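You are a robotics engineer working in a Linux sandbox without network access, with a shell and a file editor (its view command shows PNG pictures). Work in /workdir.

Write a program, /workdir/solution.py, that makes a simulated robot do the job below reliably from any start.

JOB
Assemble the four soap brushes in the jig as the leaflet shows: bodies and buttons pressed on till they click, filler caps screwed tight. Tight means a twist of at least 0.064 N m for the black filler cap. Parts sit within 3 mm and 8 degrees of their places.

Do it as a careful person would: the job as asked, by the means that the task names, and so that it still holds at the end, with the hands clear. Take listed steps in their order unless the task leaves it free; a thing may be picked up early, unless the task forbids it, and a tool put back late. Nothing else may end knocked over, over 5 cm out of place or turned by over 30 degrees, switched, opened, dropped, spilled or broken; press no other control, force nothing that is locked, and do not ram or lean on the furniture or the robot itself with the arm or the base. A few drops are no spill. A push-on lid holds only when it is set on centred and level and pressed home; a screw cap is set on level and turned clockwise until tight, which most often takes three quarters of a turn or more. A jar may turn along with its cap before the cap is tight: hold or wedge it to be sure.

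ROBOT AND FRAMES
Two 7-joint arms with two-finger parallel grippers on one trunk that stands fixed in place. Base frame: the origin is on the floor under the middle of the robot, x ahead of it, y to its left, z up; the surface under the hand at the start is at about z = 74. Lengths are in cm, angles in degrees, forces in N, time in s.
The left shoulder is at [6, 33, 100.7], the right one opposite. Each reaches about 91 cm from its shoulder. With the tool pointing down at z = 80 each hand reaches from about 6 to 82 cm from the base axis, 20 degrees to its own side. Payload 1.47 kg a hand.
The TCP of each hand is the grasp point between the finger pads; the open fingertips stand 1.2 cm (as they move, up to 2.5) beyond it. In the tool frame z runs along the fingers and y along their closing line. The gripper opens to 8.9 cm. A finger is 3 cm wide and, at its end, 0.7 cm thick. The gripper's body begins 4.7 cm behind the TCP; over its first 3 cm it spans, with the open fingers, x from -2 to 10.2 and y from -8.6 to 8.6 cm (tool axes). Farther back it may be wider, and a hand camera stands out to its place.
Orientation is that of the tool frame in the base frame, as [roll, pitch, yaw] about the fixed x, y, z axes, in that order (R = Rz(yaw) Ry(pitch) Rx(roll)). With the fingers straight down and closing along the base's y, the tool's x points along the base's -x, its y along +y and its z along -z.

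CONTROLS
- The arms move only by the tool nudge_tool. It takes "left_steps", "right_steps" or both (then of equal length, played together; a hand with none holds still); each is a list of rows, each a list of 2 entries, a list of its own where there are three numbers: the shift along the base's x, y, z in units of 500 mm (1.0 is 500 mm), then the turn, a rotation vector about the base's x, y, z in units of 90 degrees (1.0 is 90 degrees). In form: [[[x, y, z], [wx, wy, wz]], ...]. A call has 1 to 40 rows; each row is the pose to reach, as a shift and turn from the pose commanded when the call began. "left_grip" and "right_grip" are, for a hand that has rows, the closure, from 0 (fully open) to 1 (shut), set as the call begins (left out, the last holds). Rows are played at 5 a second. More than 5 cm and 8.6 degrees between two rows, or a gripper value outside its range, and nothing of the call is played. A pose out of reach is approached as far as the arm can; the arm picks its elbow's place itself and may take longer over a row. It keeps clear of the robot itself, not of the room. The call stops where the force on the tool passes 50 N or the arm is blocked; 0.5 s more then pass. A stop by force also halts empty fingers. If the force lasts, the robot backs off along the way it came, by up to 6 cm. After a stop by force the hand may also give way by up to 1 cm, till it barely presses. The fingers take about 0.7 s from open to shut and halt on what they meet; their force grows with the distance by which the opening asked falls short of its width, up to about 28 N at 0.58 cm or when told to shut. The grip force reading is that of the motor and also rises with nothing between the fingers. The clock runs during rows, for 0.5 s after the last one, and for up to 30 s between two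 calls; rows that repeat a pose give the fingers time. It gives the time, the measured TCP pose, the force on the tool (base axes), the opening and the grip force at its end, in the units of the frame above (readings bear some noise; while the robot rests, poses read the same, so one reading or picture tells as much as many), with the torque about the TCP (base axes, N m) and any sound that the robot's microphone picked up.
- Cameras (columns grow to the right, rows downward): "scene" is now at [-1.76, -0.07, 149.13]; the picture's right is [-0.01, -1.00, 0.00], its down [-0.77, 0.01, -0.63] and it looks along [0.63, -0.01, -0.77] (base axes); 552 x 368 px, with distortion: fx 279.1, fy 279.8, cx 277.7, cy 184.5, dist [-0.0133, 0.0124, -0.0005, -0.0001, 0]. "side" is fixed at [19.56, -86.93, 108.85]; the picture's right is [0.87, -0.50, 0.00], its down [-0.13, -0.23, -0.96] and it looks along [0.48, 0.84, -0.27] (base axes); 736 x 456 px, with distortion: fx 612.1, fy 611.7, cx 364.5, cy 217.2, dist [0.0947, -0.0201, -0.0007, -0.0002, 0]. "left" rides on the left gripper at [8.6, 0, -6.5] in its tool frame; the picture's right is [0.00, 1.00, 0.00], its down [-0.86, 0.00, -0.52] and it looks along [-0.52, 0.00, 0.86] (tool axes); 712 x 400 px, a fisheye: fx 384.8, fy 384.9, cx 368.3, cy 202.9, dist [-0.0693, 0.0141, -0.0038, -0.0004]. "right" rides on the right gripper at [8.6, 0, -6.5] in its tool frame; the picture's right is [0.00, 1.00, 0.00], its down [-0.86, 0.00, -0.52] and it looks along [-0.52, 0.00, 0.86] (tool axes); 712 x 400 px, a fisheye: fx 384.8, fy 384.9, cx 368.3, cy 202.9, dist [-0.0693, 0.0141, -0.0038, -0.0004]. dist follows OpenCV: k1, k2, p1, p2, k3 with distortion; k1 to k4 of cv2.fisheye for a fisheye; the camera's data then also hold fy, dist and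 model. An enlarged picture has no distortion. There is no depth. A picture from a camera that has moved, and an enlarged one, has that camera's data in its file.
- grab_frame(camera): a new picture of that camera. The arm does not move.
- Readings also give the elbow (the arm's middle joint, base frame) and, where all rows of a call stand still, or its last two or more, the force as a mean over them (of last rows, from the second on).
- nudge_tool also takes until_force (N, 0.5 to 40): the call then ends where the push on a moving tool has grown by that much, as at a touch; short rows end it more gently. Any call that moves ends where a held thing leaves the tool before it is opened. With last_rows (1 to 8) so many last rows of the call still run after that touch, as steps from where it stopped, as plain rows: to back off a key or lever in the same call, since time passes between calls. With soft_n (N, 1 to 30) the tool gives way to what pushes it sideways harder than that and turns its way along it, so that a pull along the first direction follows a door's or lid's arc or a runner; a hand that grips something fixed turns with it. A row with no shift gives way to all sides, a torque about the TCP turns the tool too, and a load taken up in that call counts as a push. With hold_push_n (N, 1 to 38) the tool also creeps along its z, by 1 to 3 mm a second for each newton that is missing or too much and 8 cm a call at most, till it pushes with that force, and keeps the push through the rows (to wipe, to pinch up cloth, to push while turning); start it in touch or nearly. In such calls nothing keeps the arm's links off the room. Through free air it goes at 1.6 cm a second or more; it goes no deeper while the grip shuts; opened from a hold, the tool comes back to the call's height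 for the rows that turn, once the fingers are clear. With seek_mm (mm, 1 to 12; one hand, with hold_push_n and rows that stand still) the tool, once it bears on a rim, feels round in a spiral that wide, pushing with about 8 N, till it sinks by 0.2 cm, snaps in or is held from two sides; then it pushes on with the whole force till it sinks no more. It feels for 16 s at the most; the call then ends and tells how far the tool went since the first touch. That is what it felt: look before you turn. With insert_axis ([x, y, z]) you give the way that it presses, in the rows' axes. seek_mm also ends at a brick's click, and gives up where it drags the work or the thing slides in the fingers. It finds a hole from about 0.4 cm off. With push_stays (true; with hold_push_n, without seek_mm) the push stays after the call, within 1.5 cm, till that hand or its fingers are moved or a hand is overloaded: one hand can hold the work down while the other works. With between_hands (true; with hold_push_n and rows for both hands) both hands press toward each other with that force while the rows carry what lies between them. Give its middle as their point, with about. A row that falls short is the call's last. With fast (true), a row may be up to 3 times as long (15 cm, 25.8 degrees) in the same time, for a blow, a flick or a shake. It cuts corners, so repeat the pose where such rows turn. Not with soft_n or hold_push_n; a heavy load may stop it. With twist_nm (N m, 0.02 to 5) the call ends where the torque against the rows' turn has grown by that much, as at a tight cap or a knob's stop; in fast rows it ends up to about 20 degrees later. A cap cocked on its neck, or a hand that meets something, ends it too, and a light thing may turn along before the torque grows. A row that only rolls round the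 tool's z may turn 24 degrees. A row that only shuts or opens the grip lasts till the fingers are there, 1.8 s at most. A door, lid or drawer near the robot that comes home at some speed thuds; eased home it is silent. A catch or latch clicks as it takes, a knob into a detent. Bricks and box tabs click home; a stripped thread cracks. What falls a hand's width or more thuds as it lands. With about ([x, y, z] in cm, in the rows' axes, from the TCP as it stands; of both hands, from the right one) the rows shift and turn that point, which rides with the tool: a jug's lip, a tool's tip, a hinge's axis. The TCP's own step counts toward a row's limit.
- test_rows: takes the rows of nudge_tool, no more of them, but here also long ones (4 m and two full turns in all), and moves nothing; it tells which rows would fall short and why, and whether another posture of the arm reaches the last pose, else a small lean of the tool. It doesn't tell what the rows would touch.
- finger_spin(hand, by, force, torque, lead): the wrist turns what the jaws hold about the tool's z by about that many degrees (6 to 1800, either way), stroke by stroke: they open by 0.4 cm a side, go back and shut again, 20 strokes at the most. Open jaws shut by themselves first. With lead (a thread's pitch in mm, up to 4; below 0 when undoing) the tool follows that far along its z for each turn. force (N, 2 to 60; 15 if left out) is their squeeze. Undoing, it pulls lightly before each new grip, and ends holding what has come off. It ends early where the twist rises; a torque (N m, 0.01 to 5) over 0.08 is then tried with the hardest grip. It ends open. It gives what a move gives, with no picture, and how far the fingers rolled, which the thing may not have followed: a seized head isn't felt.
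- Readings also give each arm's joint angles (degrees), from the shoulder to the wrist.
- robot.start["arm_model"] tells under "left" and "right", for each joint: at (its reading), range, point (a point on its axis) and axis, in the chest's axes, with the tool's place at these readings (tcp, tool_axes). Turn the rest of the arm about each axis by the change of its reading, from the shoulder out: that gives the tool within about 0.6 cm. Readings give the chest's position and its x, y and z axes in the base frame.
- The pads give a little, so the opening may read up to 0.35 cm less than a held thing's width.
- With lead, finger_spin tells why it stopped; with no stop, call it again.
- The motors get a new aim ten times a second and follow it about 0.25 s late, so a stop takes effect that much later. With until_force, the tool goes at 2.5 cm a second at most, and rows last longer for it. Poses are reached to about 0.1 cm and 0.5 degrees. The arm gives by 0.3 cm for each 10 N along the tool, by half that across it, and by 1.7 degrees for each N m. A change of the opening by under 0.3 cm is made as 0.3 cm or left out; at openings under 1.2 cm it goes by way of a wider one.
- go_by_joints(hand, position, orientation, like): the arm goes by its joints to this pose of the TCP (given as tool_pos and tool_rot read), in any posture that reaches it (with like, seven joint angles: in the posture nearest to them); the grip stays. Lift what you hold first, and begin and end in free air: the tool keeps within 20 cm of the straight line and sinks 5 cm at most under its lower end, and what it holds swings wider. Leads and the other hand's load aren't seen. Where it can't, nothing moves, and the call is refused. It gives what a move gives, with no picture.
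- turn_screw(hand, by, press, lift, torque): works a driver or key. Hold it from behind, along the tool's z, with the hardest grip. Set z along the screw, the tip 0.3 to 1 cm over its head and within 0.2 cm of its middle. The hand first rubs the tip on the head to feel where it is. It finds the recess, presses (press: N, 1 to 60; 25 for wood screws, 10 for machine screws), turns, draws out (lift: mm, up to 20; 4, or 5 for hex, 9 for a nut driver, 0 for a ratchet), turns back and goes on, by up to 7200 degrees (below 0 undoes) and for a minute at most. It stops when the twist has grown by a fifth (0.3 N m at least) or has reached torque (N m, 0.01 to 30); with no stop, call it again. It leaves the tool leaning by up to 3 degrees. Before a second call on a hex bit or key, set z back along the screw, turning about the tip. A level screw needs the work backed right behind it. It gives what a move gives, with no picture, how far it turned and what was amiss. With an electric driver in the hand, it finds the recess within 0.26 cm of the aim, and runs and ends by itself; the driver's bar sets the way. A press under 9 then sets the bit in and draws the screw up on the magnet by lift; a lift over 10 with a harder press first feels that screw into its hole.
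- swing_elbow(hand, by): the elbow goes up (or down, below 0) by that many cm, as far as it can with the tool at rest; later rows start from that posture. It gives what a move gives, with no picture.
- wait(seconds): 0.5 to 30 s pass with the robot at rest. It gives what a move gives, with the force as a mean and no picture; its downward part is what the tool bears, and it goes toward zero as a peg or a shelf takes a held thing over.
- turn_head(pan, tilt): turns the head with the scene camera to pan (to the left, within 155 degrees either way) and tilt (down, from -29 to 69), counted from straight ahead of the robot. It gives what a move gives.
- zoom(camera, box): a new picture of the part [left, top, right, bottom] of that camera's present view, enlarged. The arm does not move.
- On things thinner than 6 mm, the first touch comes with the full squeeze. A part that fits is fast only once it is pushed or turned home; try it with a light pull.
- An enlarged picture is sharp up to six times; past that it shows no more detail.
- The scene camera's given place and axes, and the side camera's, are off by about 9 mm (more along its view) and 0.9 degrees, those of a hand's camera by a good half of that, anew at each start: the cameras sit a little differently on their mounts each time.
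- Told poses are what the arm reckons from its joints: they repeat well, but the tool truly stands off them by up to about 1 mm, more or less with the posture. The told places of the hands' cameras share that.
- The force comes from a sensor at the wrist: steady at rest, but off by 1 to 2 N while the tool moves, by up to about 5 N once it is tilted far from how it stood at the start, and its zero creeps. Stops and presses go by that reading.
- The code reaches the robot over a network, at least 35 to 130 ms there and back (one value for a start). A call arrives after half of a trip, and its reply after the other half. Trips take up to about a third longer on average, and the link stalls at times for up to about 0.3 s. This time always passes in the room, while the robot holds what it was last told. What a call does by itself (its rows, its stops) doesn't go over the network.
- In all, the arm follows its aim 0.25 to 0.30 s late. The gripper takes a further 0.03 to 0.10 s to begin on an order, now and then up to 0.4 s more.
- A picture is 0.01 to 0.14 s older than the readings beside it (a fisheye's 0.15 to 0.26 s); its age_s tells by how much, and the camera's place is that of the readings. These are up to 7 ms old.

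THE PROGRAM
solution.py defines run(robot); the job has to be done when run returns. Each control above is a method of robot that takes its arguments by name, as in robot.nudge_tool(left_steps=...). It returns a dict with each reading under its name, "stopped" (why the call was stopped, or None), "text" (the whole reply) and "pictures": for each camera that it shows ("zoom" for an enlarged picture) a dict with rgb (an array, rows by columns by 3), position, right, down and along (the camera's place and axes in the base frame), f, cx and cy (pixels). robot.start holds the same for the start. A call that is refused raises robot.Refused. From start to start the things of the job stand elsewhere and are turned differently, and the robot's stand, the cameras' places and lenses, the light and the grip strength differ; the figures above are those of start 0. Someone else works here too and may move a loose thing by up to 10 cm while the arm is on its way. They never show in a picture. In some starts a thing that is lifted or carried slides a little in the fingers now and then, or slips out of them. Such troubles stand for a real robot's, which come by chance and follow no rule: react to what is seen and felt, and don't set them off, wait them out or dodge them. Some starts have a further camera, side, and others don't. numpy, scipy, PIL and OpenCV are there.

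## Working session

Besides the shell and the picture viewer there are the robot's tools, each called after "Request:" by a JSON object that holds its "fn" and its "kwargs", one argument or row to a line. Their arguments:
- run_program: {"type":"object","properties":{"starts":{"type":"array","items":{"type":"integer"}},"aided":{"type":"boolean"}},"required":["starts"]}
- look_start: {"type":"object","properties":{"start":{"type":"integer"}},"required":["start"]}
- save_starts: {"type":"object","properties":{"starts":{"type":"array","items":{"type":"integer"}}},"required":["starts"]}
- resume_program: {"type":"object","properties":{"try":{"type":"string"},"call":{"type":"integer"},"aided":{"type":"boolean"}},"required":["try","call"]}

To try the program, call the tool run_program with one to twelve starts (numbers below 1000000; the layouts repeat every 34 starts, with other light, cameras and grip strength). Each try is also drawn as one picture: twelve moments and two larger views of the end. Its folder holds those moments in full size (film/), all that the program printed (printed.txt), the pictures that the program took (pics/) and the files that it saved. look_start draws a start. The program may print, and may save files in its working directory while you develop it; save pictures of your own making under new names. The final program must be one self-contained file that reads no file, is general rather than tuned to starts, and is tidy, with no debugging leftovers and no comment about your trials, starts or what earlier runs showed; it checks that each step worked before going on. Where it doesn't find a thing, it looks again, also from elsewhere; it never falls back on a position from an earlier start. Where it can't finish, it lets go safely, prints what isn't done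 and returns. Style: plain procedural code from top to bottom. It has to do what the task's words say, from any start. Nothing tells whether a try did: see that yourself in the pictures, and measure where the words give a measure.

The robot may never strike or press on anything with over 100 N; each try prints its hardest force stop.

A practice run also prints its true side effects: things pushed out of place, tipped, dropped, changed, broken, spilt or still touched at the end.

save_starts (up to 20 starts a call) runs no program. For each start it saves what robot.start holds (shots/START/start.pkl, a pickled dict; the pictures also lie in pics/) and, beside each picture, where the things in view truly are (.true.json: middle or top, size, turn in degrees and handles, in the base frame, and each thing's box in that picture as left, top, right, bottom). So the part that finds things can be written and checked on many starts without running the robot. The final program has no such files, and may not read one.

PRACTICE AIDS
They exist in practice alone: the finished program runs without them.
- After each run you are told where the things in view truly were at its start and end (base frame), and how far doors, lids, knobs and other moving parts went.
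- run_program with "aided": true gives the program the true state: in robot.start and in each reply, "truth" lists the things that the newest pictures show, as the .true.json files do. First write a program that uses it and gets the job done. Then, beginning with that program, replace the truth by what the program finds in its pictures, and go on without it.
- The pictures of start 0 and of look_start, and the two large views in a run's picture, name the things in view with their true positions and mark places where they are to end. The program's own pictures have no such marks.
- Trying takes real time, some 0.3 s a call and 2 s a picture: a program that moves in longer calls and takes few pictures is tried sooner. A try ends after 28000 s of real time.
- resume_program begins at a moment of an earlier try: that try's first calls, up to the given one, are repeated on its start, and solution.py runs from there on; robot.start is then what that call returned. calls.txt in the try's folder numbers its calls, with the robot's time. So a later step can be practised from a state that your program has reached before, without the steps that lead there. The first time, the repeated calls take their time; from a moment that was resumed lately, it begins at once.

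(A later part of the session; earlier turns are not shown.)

Request:
{"fn": "run_program", "kwargs": {
  "starts": [0,1,2,3,4,5,8,11,17,18,20,21],
  "aided": true
}}

```text
start 0: the program ran to its end; ended at 2660 s after 1725 calls; force stops 0; side effects: none; picture: runs/015_start0/film.png
truly, at the start (base frame, cm): green bristle pad middle [73.7, -34.1, 76.2], turned -24.0 degrees; pump plunger middle [50.6, -16.6, 75.2], turned 159.0 degrees; blue bristle pad middle [78.1, -19.2, 76.2], turned 55.0 degrees; pump plunger middle [45.1, -34.1, 75.2], turned 147.0 degrees; pink bristle pad middle [77.1, -44.0, 75.8], turned -80.0 degrees; pump plunger middle [66.7, -21.4, 76.1], turned -47.0 degrees; yellow bristle pad middle [73.5, -25.8, 76.2], turned -90.0 degrees; pump plunger middle [51.1, -38.7, 75.2], turned 87.0 degrees; green brush body middle [56.2, 31.4, 76.3], turned 92.0 degrees; orange button middle [53.5, -21.0, 74.6], turned -102.0 degrees; black filler cap middle [58.0, -20.0, 75.6], turned -90.0 degrees; blue brush body middle [66.3, 18.7, 76.3], turned -90.0 degrees; orange button middle [63.7, -30.6, 75.5], turned -78.0 degrees; black filler cap middle [45.6, -24.2, 74.7], turned -16.0 degrees; pink brush body middle [66.3, 36.7, 76.3], turned -90.0 degrees; orange button middle [63.4, -22.3, 75.5], turned 5.0 degrees
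truly, at the end (base frame, cm): green bristle pad middle [61.1, 9.5, 77.4], turned -91.0 degrees; pump plunger middle [61.2, 2.9, 79.9], turned 161.0 degrees; blue bristle pad middle [61.2, 2.9, 77.4], turned 89.0 degrees; pump plunger middle [61.1, -10.5, 79.9], turned 171.0 degrees; pink bristle pad middle [58.7, -4.8, 78.7], turned 29.0 degrees; pump plunger middle [59.0, -7.2, 78.6], turned 8.0 degrees; yellow bristle pad middle [61.1, -10.6, 77.4], turned -90.0 degrees; pump plunger middle [61.2, 9.5, 79.9], turned 144.0 degrees; green brush body middle [66.5, 9.4, 79.6], turned -91.0 degrees; orange button middle [59.1, -8.2, 78.4], turned 10.0 degrees; black filler cap middle [72.4, 2.7, 81.0], turned -24.0 degrees; blue brush body middle [66.6, 2.8, 79.6], turned -91.0 degrees; orange button middle [61.1, -10.6, 80.9], turned 139.0 degrees; black filler cap middle [72.3, 9.3, 81.0], turned 68.0 degrees; pink brush body middle [64.2, -6.5, 79.5], turned 28.0 degrees; orange button middle [61.2, 2.9, 80.9], turned 34.0 degrees
Not done: the pink brush, from its cap on.
Not done: the yellow brush, from its cap on.

start 1: the program ran to its end; ended at 1997 s after 1289 calls; force stops 0; side effects: none; picture: runs/015_start1/film.png
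truly, at the start (base frame, cm): green bristle pad middle [73.5, -36.6, 76.2], turned -90.0 degrees; pump plunger middle [69.6, -27.2, 76.1], turned 127.0 degrees; blue bristle pad middle [79.6, -24.5, 75.8], turned -1.0 degrees; pump plunger middle [57.5, -21.8, 76.1], turned -153.0 degrees; pink bristle pad middle [77.2, -46.8, 76.2], turned -65.0 degrees; pump plunger middle [64.0, -21.7, 76.1], turned -130.0 degrees; yellow bristle pad middle [79.2, -30.9, 76.0], turned 128.0 degrees; pump plunger middle [69.2, -49.0, 75.2], turned 93.0 degrees; green brush body middle [66.3, 25.7, 76.3], turned -90.0 degrees; orange button middle [57.1, -31.3, 75.5], turned 83.0 degrees; black filler cap middle [43.3, -28.8, 74.7], turned -74.0 degrees; blue brush body middle [66.3, 13.7, 76.3], turned -90.0 degrees; orange button middle [62.8, -30.8, 75.5], turned -90.0 degrees; black filler cap middle [51.3, -22.5, 74.7], turned 105.0 degrees; pink brush body middle [66.3, 31.7, 76.3], turned -90.0 degrees; orange button middle [51.5, -31.2, 74.6], turned 108.0 degrees
truly, at the end (base frame, cm): green bristle pad middle [61.0, 4.6, 77.4], turned -90.0 degrees; pump plunger middle [61.1, 4.5, 79.9], turned 146.0 degrees; blue bristle pad middle [61.0, -2.0, 77.4], turned -91.0 degrees; pump plunger middle [61.1, -15.2, 79.9], turned -137.0 degrees; pink bristle pad middle [61.1, -8.6, 77.4], turned -90.0 degrees; pump plunger middle [61.1, -8.5, 79.9], turned -165.0 degrees; yellow bristle pad middle [61.1, -15.2, 77.4], turned 90.0 degrees; pump plunger middle [61.1, -2.1, 79.9], turned 131.0 degrees; green brush body middle [66.3, 4.5, 79.6], turned -91.0 degrees; orange button middle [61.0, -2.0, 80.9], turned 106.0 degrees; black filler cap middle [72.3, -8.6, 81.0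], turned -11.0 degrees; blue brush body middle [66.3, -2.1, 79.6], turned -91.0 degrees; orange button middle [61.1, -8.6, 80.9], turned -70.0 degrees; black filler cap middle [72.2, 4.4, 81.0], turned -119.0 degrees; pink brush body middle [66.5, -8.6, 79.6], turned -90.0 degrees; orange button middle [61.0, 4.6, 80.9], turned 136.0 degrees

start 2: the program ran to its end; ended at 2152 s after 1349 calls; force stops 0; side effects: none; picture: runs/015_start2/film.png
truly, at the start (base frame, cm): green bristle pad middle [75.7, -34.4, 76.2], turned 162.0 degrees; pump plunger middle [63.6, -33.8, 76.1], turned -139.0 degrees; blue bristle pad middle [82.2, 6.4, 75.3], turned -45.0 degrees; pump plunger middle [70.3, -17.7, 76.1], turned -66.0 degrees; pink bristle pad middle [79.9, -25.9, 75.8], turned -27.0 degrees; pump plunger middle [59.1, -17.2, 76.1], turned 147.0 degrees; yellow bristle pad middle [79.5, -43.3, 75.8], turned -179.0 degrees; pump plunger middle [58.3, -41.8, 76.1], turned 155.0 degrees; green brush body middle [66.3, 30.7, 76.3], turned -90.0 degrees; orange button middle [38.2, -26.9, 74.6], turned -180.0 degrees; black filler cap middle [44.5, -19.3, 74.7], turned 90.0 degrees; blue brush body middle [66.3, 18.7, 76.3], turned -90.0 degrees; orange button middle [52.6, -17.3, 74.6], turned -105.0 degrees; black filler cap middle [62.5, -21.8, 75.6], turned -60.0 degrees; pink brush body middle [59.0, 40.2, 76.3], turned 98.0 degrees; orange button middle [62.4, -27.2, 75.5], turned 91.0 degrees
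truly, at the end (base frame, cm): green bristle pad middle [61.1, 9.6, 77.4], turned 89.0 degrees; pump plunger middle [60.9, -10.2, 79.9], turned -147.0 degrees; blue bristle pad middle [60.9, 2.9, 77.4], turned -90.0 degrees; pump plunger middle [61.2, 9.6, 79.9], turned -38.0 degrees; pink bristle pad middle [61.7, -4.7, 79.5], turned -89.0 degrees; pump plunger middle [61.0, 2.9, 79.9], turned 169.0 degrees; yellow bristle pad middle [60.8, -10.3, 77.4], turned -92.0 degrees; pump plunger middle [62.6, -6.7, 78.4], turned -168.0 degrees; green brush body middle [66.4, 9.5, 79.6], turned -91.0 degrees; orange button middle [60.8, -10.3, 80.9], turned -169.0 degrees; black filler cap middle [72.3, 9.3, 81.0], turned 133.0 degrees; blue brush body middle [66.3, 2.9, 79.6], turned -90.0 degrees; orange button middle [62.9, -7.6, 78.0], turned 67.0 degrees; black filler cap middle [73.6, -4.7, 79.5], turned 99.0 degrees; pink brush body middle [67.5, -4.9, 79.4], turned 90.0 degrees; orange button middle [61.1, 9.6, 80.9], turned 121.0 degrees
Not done: the pink brush, from its cap on.

start 3: the program ran to its end; ended at 2755 s after 1902 calls; force stops 0; side effects: none; picture: runs/015_start3/film.png
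truly, at the start (base frame, cm): green bristle pad middle [76.8, -28.8, 75.8], turned -102.0 degrees; pump plunger middle [58.0, 0.0, 75.2], turned 21.0 degrees; blue bristle pad middle [87.9, -4.9, 75.3], turned -46.0 degrees; pump plunger middle [73.6, -13.2, 76.1], turned 119.0 degrees; pink bristle pad middle [77.5, -15.6, 76.2], turned 3.0 degrees; pump plunger middle [50.7, 1.0, 75.2], turned -15.0 degrees; yellow bristle pad middle [84.9, -21.5, 75.8], turned -94.0 degrees; pump plunger middle [67.4, -25.3, 76.1], turned -90.0 degrees; green brush body middle [71.3, 45.7, 76.3], turned -90.0 degrees; orange button middle [67.8, -5.0, 75.5], turned -90.0 degrees; black filler cap middle [58.9, -3.8, 75.2], turned -1.0 degrees; blue brush body middle [71.3, 33.7, 76.3], turned -90.0 degrees; orange button middle [68.9, -12.0, 75.5], turned 26.0 degrees; black filler cap middle [54.2, -7.4, 74.7], turned 35.0 degrees; pink brush body middle [71.3, 51.7, 76.3], turned -90.0 degrees; orange button middle [58.3, -12.8, 74.6], turned 90.0 degrees
truly, at the end (base frame, cm): green bristle pad middle [66.0, 24.4, 77.4], turned -90.0 degrees; pump plunger middle [65.6, 20.3, 79.9], turned 62.0 degrees; blue bristle pad middle [65.7, 18.6, 78.1], turned -87.0 degrees; pump plunger middle [66.1, 11.0, 79.9], turned 137.0 degrees; pink bristle pad middle [66.1, 11.1, 77.4], turned 90.0 degrees; pump plunger middle [66.1, 24.4, 79.9], turned 7.0 degrees; yellow bristle pad middle [66.1, 4.7, 77.4], turned -90.0 degrees; pump plunger middle [66.1, 4.7, 79.9], turned -77.0 degrees; green brush body middle [71.3, 24.5, 79.6], turned -89.0 degrees; orange button middle [66.0, 24.5, 80.9], turned -70.0 degrees; black filler cap middle [78.0, 17.5, 78.9], turned -82.0 degrees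; blue brush body middle [70.9, 20.6, 80.0], turned -87.0 degrees; orange button middle [66.1, 11.1, 80.9], turned 57.0 degrees; black filler cap middle [77.2, 24.6, 81.0], turned -173.0 degrees; pink brush body middle [71.4, 11.2, 79.6], turned -90.0 degrees; orange button middle [65.4, 21.0, 80.6], turned 80.0 degrees
Not done: the blue brush, from its cap on.
Not done: the pink brush, from its cap on.
Not done: the yellow brush, from its cap on.

start 4: the program ran to its end; ended at 2277 s after 1455 calls; force stops 0; side effects: none; picture: runs/015_start4/film.png
truly, at the start (base frame, cm): green bristle pad middle [68.5, -16.6, 76.2], turned -90.0 degrees; pump plunger middle [62.5, -5.0, 76.1], turned -90.0 degrees; blue bristle pad middle [77.3, 8.9, 75.3], turned 149.0 degrees; pump plunger middle [59.5, -4.2, 76.1], turned 133.0 degrees; pink bristle pad middle [67.8, -24.4, 76.2], turned 152.0 degrees; pump plunger middle [47.6, -0.8, 75.2], turned -71.0 degrees; yellow bristle pad middle [68.5, -10.8, 76.2], turned -90.0 degrees; pump plunger middle [63.9, -30.9, 75.2], turned 180.0 degrees; green brush body middle [61.3, 45.7, 76.3], turned -90.0 degrees; orange button middle [58.2, -11.5, 75.5], turned 139.0 degrees; black filler cap middle [53.0, -5.0, 75.6], turned -90.0 degrees; blue brush body middle [61.3, 33.7, 76.3], turned -90.0 degrees; orange button middle [48.9, -16.4, 75.1], turned 54.0 degrees; black filler cap middle [42.9, -11.9, 74.7], turned 179.0 degrees; pink brush body middle [61.3, 51.7, 76.3], turned -90.0 degrees; orange button middle [49.0, -7.8, 75.2], turned -76.0 degrees
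truly, at the end (base frame, cm): green bristle pad middle [56.2, 24.6, 77.4], turned -90.0 degrees; pump plunger middle [56.2, 17.9, 79.9], turned -73.0 degrees; blue bristle pad middle [56.2, 17.9, 77.4], turned 90.0 degrees; pump plunger middle [56.2, 11.3, 79.9], turned 135.0 degrees; pink bristle pad middle [56.2, 11.3, 77.4], turned 90.0 degrees; pump plunger middle [56.2, 24.5, 79.9], turned -49.0 degrees; yellow bristle pad middle [56.2, 4.6, 77.4], turned -91.0 degrees; pump plunger middle [56.3, 4.6, 79.9], turned -146.0 degrees; green brush body middle [61.5, 24.5, 79.6], turned -90.0 degrees; orange button middle [56.2, 24.6, 80.9], turned 158.0 degrees; black filler cap middle [67.4, 24.5, 81.0], turned -13.0 degrees; blue brush body middle [61.5, 17.9, 79.6], turned -90.0 degrees; orange button middle [56.2, 11.3, 80.9], turned 19.0 degrees; black filler cap middle [67.4, 11.3, 81.0], turned -28.0 degrees; pink brush body middle [61.5, 11.3, 79.6], turned -90.0 degrees; orange button middle [56.2, 4.6, 80.9], turned 0.0 degrees

start 5: the program ran to its end; ended at 1457 s after 949 calls; force stops 0; side effects: none; picture: runs/015_start5/film.png
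truly, at the start (base frame, cm): green bristle pad middle [73.5, -26.6, 76.2], turned -90.0 degrees; pump plunger middle [67.3, -23.6, 76.1], turned -152.0 degrees; blue bristle pad middle [76.6, -13.3, 76.2], turned 87.0 degrees; pump plunger middle [65.1, -18.4, 76.1], turned -67.0 degrees; pink bristle pad middle [76.8, -33.1, 76.2], turned -143.0 degrees; pump plunger middle [67.5, -26.6, 76.1], turned -90.0 degrees; yellow bristle pad middle [73.5, -20.8, 76.2], turned -90.0 degrees; pump plunger middle [64.3, -39.0, 75.2], turned 129.0 degrees; green brush body middle [66.3, 35.7, 76.3], turned -90.0 degrees; orange button middle [63.0, -13.1, 75.5], turned 46.0 degrees; black filler cap middle [55.1, -15.1, 75.6], turned -148.0 degrees; blue brush body middle [66.3, 23.7, 76.3], turned -90.0 degrees; orange button middle [61.8, -27.1, 75.5], turned 109.0 degrees; black filler cap middle [62.7, -22.6, 75.6], turned 22.0 degrees; pink brush body middle [57.9, 44.9, 76.3], turned 90.0 degrees; orange button middle [48.3, -21.5, 74.6], turned -72.0 degrees
truly, at the end (base frame, cm): green bristle pad middle [61.2, 14.5, 77.4], turned -92.0 degrees; pump plunger middle [61.0, -5.2, 79.9], turned -125.0 degrees; blue bristle pad middle [61.2, 8.0, 77.4], turned 89.0 degrees; pump plunger middle [61.3, 7.9, 79.9], turned -49.0 degrees; pink bristle pad middle [61.2, 1.3, 77.4], turned -91.0 degrees; pump plunger middle [61.3, 1.4, 79.9], turned -14.0 degrees; yellow bristle pad middle [61.0, -5.2, 77.4], turned -91.0 degrees; pump plunger middle [61.3, 14.5, 79.9], turned 177.0 degrees; green brush body middle [66.5, 14.5, 79.6], turned -91.0 degrees; orange button middle [61.2, 14.5, 80.9], turned 48.0 degrees; black filler cap middle [72.4, 14.4, 81.0], turned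 -63.0 degrees; blue brush body middle [66.6, 7.9, 79.6], turned -91.0 degrees; orange button middle [61.2, 1.3, 80.9], turned 91.0 degrees; black filler cap middle [72.1, -5.4, 81.0], turned 116.0 degrees; pink brush body middle [66.6, 1.3, 79.6], turned -91.0 degrees; orange button middle [61.2, 8.0, 80.9], turned -64.0 degrees

start 8: the program ran to its end; ended at 1635 s after 1033 calls; force stops 0; side effects: none; picture: runs/015_start8/film.png
truly, at the start (base frame, cm): green bristle pad middle [63.5, -26.6, 76.2], turned -90.0 degrees; pump plunger middle [58.2, -11.4, 76.1], turned 143.0 degrees; blue bristle pad middle [72.3, -7.3, 75.3], turned -179.0 degrees; pump plunger middle [41.2, -29.3, 75.2], turned -114.0 degrees; pink bristle pad middle [69.7, -33.5, 75.9], turned 129.0 degrees; pump plunger middle [55.9, -18.2, 76.1], turned -14.0 degrees; yellow bristle pad middle [63.5, -20.8, 76.2], turned -90.0 degrees; pump plunger middle [41.3, -36.3, 75.2], turned 146.0 degrees; green brush body middle [54.9, 34.9, 76.3], turned -87.0 degrees; orange button middle [44.8, -17.0, 75.5], turned -152.0 degrees; black filler cap middle [28.1, -13.6, 74.7], turned -12.0 degrees; blue brush body middle [56.3, 23.7, 76.3], turned -90.0 degrees; orange button middle [37.5, -15.7, 74.6], turned 42.0 degrees; black filler cap middle [41.1, -12.6, 74.7], turned -126.0 degrees; pink brush body middle [56.3, 41.7, 76.3], turned -90.0 degrees; orange button middle [36.8, -22.2, 74.6], turned -170.0 degrees
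truly, at the end (base frame, cm): green bristle pad middle [51.0, 14.6, 77.4], turned -90.0 degrees; pump plunger middle [51.1, 14.6, 79.9], turned 171.0 degrees; blue bristle pad middle [51.0, 8.0, 77.4], turned 90.0 degrees; pump plunger middle [51.1, 1.5, 79.9], turned -95.0 degrees; pink bristle pad middle [51.0, 1.4, 77.4], turned 90.0 degrees; pump plunger middle [51.0, 8.1, 79.9], turned 18.0 degrees; yellow bristle pad middle [51.0, -5.3, 77.4], turned -90.0 degrees; pump plunger middle [51.1, -5.3, 79.9], turned -172.0 degrees; green brush body middle [56.4, 14.6, 79.6], turned -90.0 degrees; orange button middle [51.0, 14.6, 80.9], turned -125.0 degrees; black filler cap middle [28.1, -13.6, 74.7], turned -12.0 degrees; blue brush body middle [56.3, 8.0, 79.6], turned -90.0 degrees; orange button middle [51.0, 8.0, 80.9], turned 59.0 degrees; black filler cap middle [62.2, 7.9, 81.0], turned -34.0 degrees; pink brush body middle [56.4, 1.3, 79.6], turned -90.0 degrees; orange button middle [51.0, 1.4, 80.9], turned -154.0 degrees
Not done: the pink brush, from its cap on.
Not done: the yellow brush, from its cap on.

start 11: the program ran to its end; ended at 1532 s after 1016 calls; force stops 0; side effects: none; picture: runs/015_start11/film.png
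truly, at the start (base frame, cm): green bristle pad middle [75.2, -26.8, 76.2], turned 3.0 degrees; pump plunger middle [62.8, -28.7, 76.1], turned 69.0 degrees; blue bristle pad middle [80.6, -6.0, 75.8], turned -99.0 degrees; pump plunger middle [58.4, -30.1, 76.1], turned -85.0 degrees; pink bristle pad middle [79.6, -34.0, 75.9], turned -99.0 degrees; pump plunger middle [65.0, -22.4, 76.1], turned -2.0 degrees; yellow bristle pad middle [76.3, -20.3, 76.2], turned 9.0 degrees; pump plunger middle [42.5, -34.2, 75.2], turned -161.0 degrees; green brush body middle [66.3, 35.7, 76.3], turned -90.0 degrees; orange button middle [41.3, -17.1, 74.6], turned -6.0 degrees; black filler cap middle [55.4, -16.0, 75.6], turned 153.0 degrees; blue brush body middle [66.3, 23.7, 76.3], turned -90.0 degrees; orange button middle [62.7, -13.7, 75.5], turned 18.0 degrees; black filler cap middle [59.8, -20.9, 75.6], turned 125.0 degrees; pink brush body middle [66.3, 41.7, 76.3], turned -90.0 degrees; orange button middle [58.8, -26.6, 75.5], turned 105.0 degrees
truly, at the end (base frame, cm): green bristle pad middle [61.2, 14.6, 77.4], turned -91.0 degrees; pump plunger middle [61.0, 8.0, 79.9], turned 99.0 degrees; blue bristle pad middle [61.0, 7.9, 77.4], turned -91.0 degrees; pump plunger middle [61.3, 1.4, 79.9], turned -103.0 degrees; pink bristle pad middle [61.2, 1.3, 77.4], turned -91.0 degrees; pump plunger middle [61.2, 14.5, 79.9], turned 33.0 degrees; yellow bristle pad middle [61.2, -5.3, 77.4], turned 89.0 degrees; pump plunger middle [61.3, -5.2, 79.9], turned -133.0 degrees; green brush body middle [66.5, 14.5, 79.6], turned -91.0 degrees; orange button middle [61.2, -5.3, 80.9], turned 3.0 degrees; black filler cap middle [72.3, 14.4, 81.0], turned -129.0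 degrees; blue brush body middle [66.3, 7.9, 79.6], turned -90.0 degrees; orange button middle [61.2, 14.6, 80.9], turned 35.0 degrees; black filler cap middle [72.4, -5.4, 81.0], turned -155.0 degrees; pink brush body middle [66.6, 1.2, 79.6], turned -91.0 degrees; orange button middle [61.2, 1.3, 80.9], turned 122.0 degrees

start 17: the program ran to its end; ended at 1765 s after 1204 calls; force stops 0; side effects: none; picture: runs/015_start17/film.png
truly, at the start (base frame, cm): green bristle pad middle [71.9, -33.4, 76.0], turned 3.0 degrees; pump plunger middle [63.9, -13.0, 76.1], turned 105.0 degrees; blue bristle pad middle [75.7, -4.1, 75.7], turned 155.0 degrees; pump plunger middle [59.3, -20.1, 76.1], turned 68.0 degrees; pink bristle pad middle [68.1, -21.9, 76.2], turned 120.0 degrees; pump plunger middle [39.7, -23.4, 75.2], turned 102.0 degrees; yellow bristle pad middle [74.6, -21.6, 75.8], turned -8.0 degrees; pump plunger middle [54.5, -32.4, 76.1], turned -35.0 degrees; green brush body middle [61.3, 40.7, 76.3], turned -90.0 degrees; orange button middle [58.7, -14.8, 75.5], turned 97.0 degrees; black filler cap middle [50.6, -11.7, 75.6], turned -141.0 degrees; blue brush body middle [61.3, 28.7, 76.3], turned -90.0 degrees; orange button middle [48.9, -20.3, 75.1], turned 172.0 degrees; black filler cap middle [54.6, -19.3, 75.6], turned 166.0 degrees; pink brush body middle [61.3, 46.7, 76.3], turned -90.0 degrees; orange button middle [41.9, -8.1, 74.6], turned -4.0 degrees
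truly, at the end (base frame, cm): green bristle pad middle [56.1, 19.6, 77.4], turned 89.0 degrees; pump plunger middle [56.1, 19.5, 79.9], turned 128.0 degrees; blue bristle pad middle [56.2, 13.0, 77.4], turned -90.0 degrees; pump plunger middle [56.1, 6.5, 79.9], turned 94.0 degrees; pink bristle pad middle [56.1, 6.4, 77.4], turned 89.0 degrees; pump plunger middle [56.0, -0.1, 79.9], turned 111.0 degrees; yellow bristle pad middle [56.1, -0.2, 77.4], turned 89.0 degrees; pump plunger middle [56.2, 13.0, 79.9], turned 8.0 degrees; green brush body middle [61.4, 19.5, 79.6], turned -91.0 degrees; orange button middle [56.0, 19.6, 80.9], turned 125.0 degrees; black filler cap middle [67.2, 19.4, 81.0], turned -64.0 degrees; blue brush body middle [61.5, 12.9, 79.6], turned -91.0 degrees; orange button middle [56.1, 6.4, 80.9], turned 123.0 degrees; black filler cap middle [67.4, 12.8, 81.0], turned -112.0 degrees; pink brush body middle [61.4, 6.3, 79.6], turned -91.0 degrees; orange button middle [56.2, 13.0, 80.9], turned 8.0 degrees

start 18: the program ran to its end; ended at 1607 s after 1054 calls; force stops 1, the hardest at 70 N; side effects: none; picture: runs/015_start18/film.png
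truly, at the start (base frame, cm): green bristle pad middle [72.1, -17.5, 76.2], turned 12.0 degrees; pump plunger middle [64.1, -14.3, 76.1], turned 89.0 degrees; blue bristle pad middle [68.5, -5.0, 76.2], turned -90.0 degrees; pump plunger middle [48.6, -19.8, 74.6], turned -91.0 degrees; pink bristle pad middle [70.7, -26.0, 76.2], turned -112.0 degrees; pump plunger middle [61.1, -18.1, 76.1], turned -102.0 degrees; yellow bristle pad middle [68.5, -10.8, 76.2], turned -90.0 degrees; pump plunger middle [52.2, -32.2, 75.2], turned 109.0 degrees; green brush body middle [61.3, 45.7, 76.3], turned -90.0 degrees; orange button middle [49.1, -4.3, 75.2], turned -2.0 degrees; black filler cap middle [41.7, -3.8, 74.7], turned 10.0 degrees; blue brush body middle [61.3, 33.7, 76.3], turned -90.0 degrees; orange button middle [58.7, -6.9, 75.5], turned -14.0 degrees; black filler cap middle [53.0, -10.8, 75.6], turned -90.0 degrees; pink brush body middle [62.0, 52.2, 76.3], turned -102.0 degrees; orange button middle [49.0, -11.5, 75.2], turned 107.0 degrees
truly, at the end (base frame, cm): green bristle pad middle [56.2, 24.5, 77.4], turned 89.0 degrees; pump plunger middle [56.3, 24.5, 79.9], turned 108.0 degrees; blue bristle pad middle [56.2, 17.9, 77.4], turned -90.0 degrees; pump plunger middle [52.8, -2.5, 76.8], turned 58.0 degrees; pink bristle pad middle [34.3, 14.6, 75.7], turned -132.0 degrees; pump plunger middle [56.3, 17.9, 79.9], turned -69.0 degrees; yellow bristle pad middle [51.8, -0.4, 77.3], turned 87.0 degrees; pump plunger middle [34.7, 14.4, 78.1], turned 107.0 degrees; green brush body middle [61.6, 24.5, 79.6], turned -91.0 degrees; orange button middle [56.2, 17.9, 80.9], turned -19.0 degrees; black filler cap middle [67.4, 17.9, 81.0], turned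 90.0 degrees; blue brush body middle [61.6, 17.9, 79.6], turned -90.0 degrees; orange button middle [56.2, 24.5, 80.9], turned 12.0 degrees; black filler cap middle [67.4, 24.4, 81.0], turned -15.0 degrees; pink brush body middle [38.4, 10.8, 76.9], turned -133.0 degrees; orange button middle [53.2, -3.5, 76.6], turned -161.0 degrees
Not done: the pink brush, from its cap on.
Not done: the yellow brush, from its cap on.

start 20: the program ran to its end; ended at 2003 s after 1252 calls; force stops 0; side effects: none; picture: runs/015_start20/film.png
truly, at the start (base frame, cm): green bristle pad middle [70.2, -28.5, 75.8], turned 23.0 degrees; pump plunger middle [58.7, -21.7, 76.1], turned 44.0 degrees; blue bristle pad middle [67.8, -19.4, 76.2], turned -169.0 degrees; pump plunger middle [39.8, -35.4, 75.2], turned 116.0 degrees; pink bristle pad middle [66.0, -40.7, 76.2], turned -41.0 degrees; pump plunger middle [44.8, -34.4, 76.1], turned 140.0 degrees; yellow bristle pad middle [63.5, -25.8, 76.2], turned -90.0 degrees; pump plunger middle [60.5, -44.3, 75.2], turned -52.0 degrees; green brush body middle [56.4, 30.7, 76.3], turned -90.0 degrees; orange button middle [44.0, -21.8, 75.2], turned 35.0 degrees; black filler cap middle [49.8, -17.6, 75.6], turned -105.0 degrees; blue brush body middle [56.4, 18.7, 76.3], turned -90.0 degrees; orange button middle [47.6, -30.3, 75.5], turned 70.0 degrees; black filler cap middle [43.8, -26.1, 75.1], turned -5.0 degrees; pink brush body middle [56.4, 36.7, 76.3], turned -90.0 degrees; orange button middle [52.8, -31.6, 75.5], turned -90.0 degrees
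truly, at the end (base frame, cm): green bristle pad middle [51.2, 9.6, 77.4], turned 90.0 degrees; pump plunger middle [51.0, -10.2, 79.9], turned 125.0 degrees; blue bristle pad middle [51.2, 3.0, 77.4], turned -90.0 degrees; pump plunger middle [51.2, -3.6, 79.9], turned 152.0 degrees; pink bristle pad middle [51.1, -3.6, 77.4], turned -91.0 degrees; pump plunger middle [51.2, 3.1, 79.9], turned 180.0 degrees; yellow bristle pad middle [51.0, -10.2, 77.4], turned -90.0 degrees; pump plunger middle [51.3, 9.6, 79.9], turned -25.0 degrees; green brush body middle [56.6, 9.5, 79.6], turned -90.0 degrees; orange button middle [51.0, -10.2, 80.9], turned 34.0 degrees; black filler cap middle [62.4, 3.0, 81.0], turned -47.0 degrees; blue brush body middle [56.5, 3.0, 79.6], turned -90.0 degrees; orange button middle [51.2, 3.0, 80.9], turned 98.0 degrees; black filler cap middle [43.7, -26.0, 75.1], turned -4.0 degrees; pink brush body middle [56.4, -3.6, 79.6], turned -91.0 degrees; orange button middle [51.1, -3.6, 80.9], turned -68.0 degrees
Not done: the green brush, from its button on.
Not done: the yellow brush, from its cap on.

start 21: the program ran to its end; ended at 2128 s after 1394 calls; force stops 0; side effects: none; picture: runs/015_start21/film.png
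truly, at the start (base frame, cm): green bristle pad middle [75.0, -26.4, 75.8], turned 25.0 degrees; pump plunger middle [46.5, -13.9, 74.6], turned 88.0 degrees; blue bristle pad middle [76.3, 3.4, 75.3], turned -166.0 degrees; pump plunger middle [62.5, -25.8, 76.1], turned -90.0 degrees; pink bristle pad middle [73.9, -34.3, 76.0], turned 92.0 degrees; pump plunger middle [46.1, -33.7, 75.2], turned 55.0 degrees; yellow bristle pad middle [67.1, -31.9, 76.2], turned -87.0 degrees; pump plunger middle [59.4, -46.2, 75.2], turned 25.0 degrees; green brush body middle [48.7, 26.5, 76.0], turned -175.0 degrees; orange button middle [48.3, -23.8, 74.6], turned 102.0 degrees; black filler cap middle [37.5, -18.6, 74.7], turned 145.0 degrees; blue brush body middle [61.3, 18.7, 76.3], turned -90.0 degrees; orange button middle [52.6, -24.0, 75.5], turned 66.0 degrees; black filler cap middle [56.9, -21.7, 75.6], turned -173.0 degrees; pink brush body middle [61.3, 36.7, 76.3], turned -90.0 degrees; orange button middle [57.8, -31.6, 75.5], turned -90.0 degrees
truly, at the end (base frame, cm): green bristle pad middle [55.9, 9.6, 77.4], turned 89.0 degrees; pump plunger middle [43.2, 7.5, 74.6], turned 60.0 degrees; blue bristle pad middle [56.0, 3.0, 77.4], turned -90.0 degrees; pump plunger middle [56.1, 3.1, 79.9], turned -62.0 degrees; pink bristle pad middle [56.0, -3.6, 77.4], turned 90.0 degrees; pump plunger middle [56.0, -3.5, 79.9], turned 88.0 degrees; yellow bristle pad middle [56.2, -10.4, 77.4], turned -90.0 degrees; pump plunger middle [56.0, 9.6, 79.9], turned 88.0 degrees; green brush body middle [61.3, 9.5, 79.6], turned -91.0 degrees; orange button middle [44.6, -17.5, 74.6], turned 102.0 degrees; black filler cap middle [37.5, -18.6, 74.7], turned 145.0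 degrees; blue brush body middle [61.4, 3.0, 79.6], turned -91.0 degrees; orange button middle [55.9, 9.6, 80.9], turned 99.0 degrees; black filler cap middle [67.2, 2.9, 81.0], turned -83.0 degrees; pink brush body middle [61.3, -3.6, 79.6], turned -90.0 degrees; orange button middle [56.0, 3.0, 80.9], turned -60.0 degrees
Not done: the yellow brush, from its plunger on.
```

```bash
cd /workdir && for s in 0 1 2 3 4 5 8 11 17 18 20 21; do echo "== $s"; grep -E "RESULT.*False|LOST|GRIP FAILED|SET DOWN|NO PLAN|NO WAY|CARRY|NOT SEATED|END|Traceback" runs/015_start$s/log.txt | cut -c1-130 | head -40; done
```

```text
== 0
 346.9 #216 SET DOWN [40.25 -0.21 74.11] tilt 0.2 dir 7 yaw 45.1 1.31
 396.4 #241 CARRY stopped stopped in row 5 (right hand): the held thing left the tool; the commanded pose is now the measured one 
 396.4 #241 LOST body [43.51  0.27 83.49] stopped in row 5 (right hand): the held thing left the tool; the commanded pose is now t
 852.6 #614 LOST button [58.19  0.01 86.01] None 0.97
 957.0 #697 SET DOWN [ 47.58 -12.01  76.47] tilt 104.9 dir -45 yaw -45.3 17.55
 995.5 #721 SET DOWN [ 47.58 -12.01  76.47] tilt 105.2 dir -45 yaw -44.7 17.60
1034.9 #744 SET DOWN [ 47.58 -12.01  76.46] tilt 104.7 dir -45 yaw -45.0 17.77
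1076.7 #768 SET DOWN [48.   -0.72 74.54] tilt 25.0 dir 91 yaw 90.1 8.20
1482.2 #1044 NOT SEATED
1564.0 #1089 SET DOWN [ 47.55 -11.97  75.5 ] tilt 105.1 dir -45 yaw -46.0 18.37
1603.2 #1112 SET DOWN [48.   -0.75 74.54] tilt 25.0 dir 90 yaw 90.0 10.45
1712.2 #1187 NOT SEATED
2006.1 #1395 NOT SEATED
2366.2 #1576 NO PLAN cap 2 0
2366.2 #1576 RESULT cap 2 False
2658.1 #1724 NO PLAN cap 3 0
2658.1 #1724 RESULT cap 3 False
2660.2 #1725 END real 4878 pics 372
== 1
 276.2 #145 GRIP FAILED
 295.0 #157 GRIP FAILED
 335.7 #187 NOT SEATED
1166.8 #821 NOT SEATED
1996.9 #1289 END real 4382 pics 153
== 2
 757.1 #506 SET DOWN [48.   -0.68 75.2 ] tilt 9.9 dir 91 yaw 89.8 6.09
 795.9 #529 SET DOWN [44.08 -8.41 74.15] tilt 5.0 dir -136 yaw 45.0 2.75
1257.9 #840 NOT SEATED
2008.0 #1270 NOT SEATED
2030.8 #1283 NO PLAN cap 2 2
2030.8 #1283 RESULT cap 2 False
2152.3 #1349 END real 4552 pics 166
== 3
 413.7 #194 SET DOWN [53.    6.52 74.11] tilt 0.2 dir 55 yaw 30.1 0.17
 954.4 #651 CARRY stopped fell short [ 0.08 -0.18 -1.27] [170.5 -82.6 -87.2  73.1 -86.6  91.   34. ]
 986.8 #692 SET DOWN [53.    6.52 74.11] tilt 0.4 dir 51 yaw 44.9 0.19
 989.7 #693 CARRY stopped fell short [ 0.16 -0.23 -0.89] [166.8 -85.8 -92.3  91.9 -88.8  83.9  34.4]
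 991.3 #694 CARRY stopped fell short [-0.06 -0.12 -0.91] [166.9 -85.5 -92.5  92.1 -88.4  83.8  33.9]
1068.6 #766 CARRY stopped fell short [ 0.1  -0.3  -1.25] [169.8 -82.2 -87.7  74.1 -86.1  90.1  33.9]
1117.3 #826 NOT SEATED
1266.2 #940 CARRY stopped fell short [ 0.2  -0.64  0.01] [175.4 -80.  -90.2  72.5 -89.9  80.9  38.8]
1267.0 #941 CARRY stopped fell short [ 0.18 -0.66 -0.01] [175.4 -80.  -90.3  72.6 -89.8  80.9  38.8]
1267.0 #941 SET DOWN [53.    6.53 74.11] tilt 0.3 dir -13 yaw 30.1 1.34
1411.2 #1070 NOT SEATED
1863.6 #1349 NOT SEATED
2168.2 #1534 NOT SEATED
2430.7 #1717 NOT SEATED
2560.4 #1790 NOT SEATED
2651.2 #1836 SET DOWN [53.01  6.53 74.1 ] tilt 0.0 dir 50 yaw 44.8 3.38
2737.1 #1893 NOT SEATED
2746.8 #1901 NO PLAN cap 1 1
2746.8 #1901 RESULT cap 1 False
2746.8 #1901 NO PLAN cap 2 1
2746.8 #1901 RESULT cap 2 False
2746.8 #1901 NO PLAN cap 3 1
2746.8 #1901 RESULT cap 3 False
2754.5 #1902 END real 5592 pics 271
== 4
1268.9 #864 NOT SEATED
1767.9 #1157 NOT SEATED
2276.9 #1455 END real 5171 pics 146
== 5
 414.7 #262 CARRY stopped stopped in row 4 (left hand): the held thing left the tool; the commanded pose is now the measured one [
 414.7 #262 LOST body [63.22 42.91 84.67] stopped in row 4 (left hand): the held thing left the tool; the commanded pose is now th
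 791.0 #527 CARRY stopped stopped in row 7 (left hand): the held thing left the tool; the commanded pose is now the measured one [
 791.0 #527 LOST button [60.57 -0.61 85.64] stopped in row 7 (left hand): the held thing left the tool; the commanded pose is now 
1456.8 #949 END real 3065 pics 146
== 8
 399.8 #177 CARRY stopped stopped in row 18 (right hand): the held thing left the tool; the commanded pose is now the measured one
 399.8 #177 LOST pad [47.04 14.46 82.83] stopped in row 18 (right hand): the held thing left the tool; the commanded pose is now t
1437.4 #924 SET DOWN [37.66  7.92 75.5 ] tilt 105.0 dir 60 yaw 60.0 18.63
1475.6 #947 SET DOWN [38.11 -3.21 74.54] tilt 24.7 dir -105 yaw -105.1 11.01
1625.7 #1032 NO PLAN cap 2 2
1625.7 #1032 RESULT cap 2 False
1625.7 #1032 NO PLAN cap 3 2
1625.7 #1032 RESULT cap 3 False
1634.8 #1033 END real 3247 pics 166
== 11
1532.2 #1016 END real 3350 pics 127
== 17
 807.0 #617 SET DOWN [42.66 -6.09 76.48] tilt 105.0 dir -45 yaw -44.9 17.27
 845.8 #640 SET DOWN [42.66 -6.09 76.48] tilt 104.9 dir -45 yaw -45.6 17.47
 883.1 #664 SET DOWN [42.66 -6.09 76.48] tilt 105.0 dir -45 yaw -45.3 17.23
 920.9 #688 SET DOWN [42.66 -6.09 76.48] tilt 105.0 dir -45 yaw -45.3 17.78
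 963.5 #712 SET DOWN [43.27  9.27 74.55] tilt 25.1 dir 135 yaw -45.0 4.40
 999.9 #736 SET DOWN [42.64  5.02 76.48] tilt 104.8 dir 45 yaw 45.3 17.30
1041.7 #761 SET DOWN [42.63  5.02 76.48] tilt 105.0 dir 45 yaw 45.2 17.68
1077.3 #784 SET DOWN [43.09  1.79 74.63] tilt 30.2 dir -90 yaw -90.0 8.65
1765.1 #1204 END real 3690 pics 167
== 18
 332.8 #189 CARRY stopped stopped in row 11 (right hand): the held thing left the tool; the commanded pose is now the measured one
 332.8 #189 LOST pad [52.07  4.49 82.81] stopped in row 11 (right hand): the held thing left the tool; the commanded pose is now t
 734.9 #505 SET DOWN [43.09  2.42 74.12] tilt 5.2 dir 133 yaw -45.1 2.81
1371.7 #934 NOT SEATED
1384.0 #942 NO PLAN cap 2 2
1384.0 #942 RESULT cap 2 False
1399.1 #949 CARRY stopped fell short [0.3  0.26 1.48] [-116.8  -61.3  112.5   70.1   54.6   80.7   16.7]
1400.3 #950 CARRY stopped fell short [ 0.12 -0.03  0.64] [-116.6  -61.7  113.    71.1   55.6   79.9   16.4]
1400.3 #950 SET DOWN [43.01  6.5  74.07] tilt 0.1 dir 58 yaw -30.0 2.63
1403.8 #951 CARRY stopped stopped in row 15 (left hand): the force on the tool passed its limit at 70 N (the readings are from aft
1405.2 #952 CARRY stopped fell short [ 0.56 -0.39  1.48] [-78.1 -44.1 109.8 124.3  55.   52.9 -31.7]
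1408.8 #953 CARRY stopped fell short [-0.55  0.4  -1.56] [-129.2  -65.4  118.1   65.9   55.3   77.2   -3.4]
1579.2 #1044 NOT SEATED
1600.1 #1053 NO PLAN cap 3 2
1600.1 #1053 RESULT cap 3 False
1606.9 #1054 END real 3138 pics 174
== 20
 793.7 #464 CARRY stopped stopped in row 8 (right hand): the held thing left the tool; the commanded pose is now the measured one 
 793.7 #464 LOST plunger [52.76 -5.7  85.35] stopped in row 8 (right hand): the held thing left the tool; the commanded pose is no
1047.3 #634 SET DOWN [38.05 -8.35 74.11] tilt 5.0 dir -103 yaw 75.0 3.27
1248.3 #788 NOT SEATED
1267.9 #797 NO PLAN button 0 4
1267.9 #797 RESULT button 0 False
1997.0 #1251 NO PLAN cap 3 2
1997.0 #1251 RESULT cap 3 False
2003.1 #1252 END real 4067 pics 225
== 21
 653.6 #482 SET DOWN [43.35 -9.67 74.67] tilt 89.9 dir 105 yaw -128.6 11.74
 693.3 #506 SET DOWN [43.03  3.28 75.18] tilt 10.1 dir 89 yaw 90.2 7.03
 734.8 #531 SET DOWN [43.03 -4.3  75.18] tilt 10.1 dir -89 yaw -90.1 6.94
 776.6 #556 SET DOWN [43.03  3.28 75.18] tilt 10.0 dir 90 yaw 89.8 6.77
 816.8 #580 SET DOWN [41.99  8.09 74.67] tilt 90.0 dir -30 yaw -118.8 10.22
 850.4 #604 SET DOWN [42.    8.1  74.67] tilt 89.9 dir -30 yaw -15.8 10.23
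 883.6 #628 SET DOWN [41.99  8.09 74.68] tilt 90.1 dir -30 yaw -137.1 10.23
 915.2 #651 SET DOWN [41.99  8.09 74.68] tilt 90.1 dir -30 yaw -164.4 10.23
 948.5 #675 SET DOWN [41.99  8.09 74.67] tilt 90.1 dir -30 yaw 109.0 10.23
 980.5 #698 SET DOWN [41.99  8.09 74.67] tilt 89.9 dir -30 yaw -4.6 10.23
1013.3 #722 SET DOWN [41.99  8.09 74.67] tilt 90.0 dir -30 yaw 56.3 10.22
1046.4 #746 SET DOWN [41.99  8.09 74.67] tilt 89.9 dir -30 yaw -76.0 10.23
1068.8 #764 RESULT plunger 3 False
1692.4 #1137 NOT SEATED
1908.4 #1263 NOT SEATED
2128.3 #1394 END real 4181 pics 195
```

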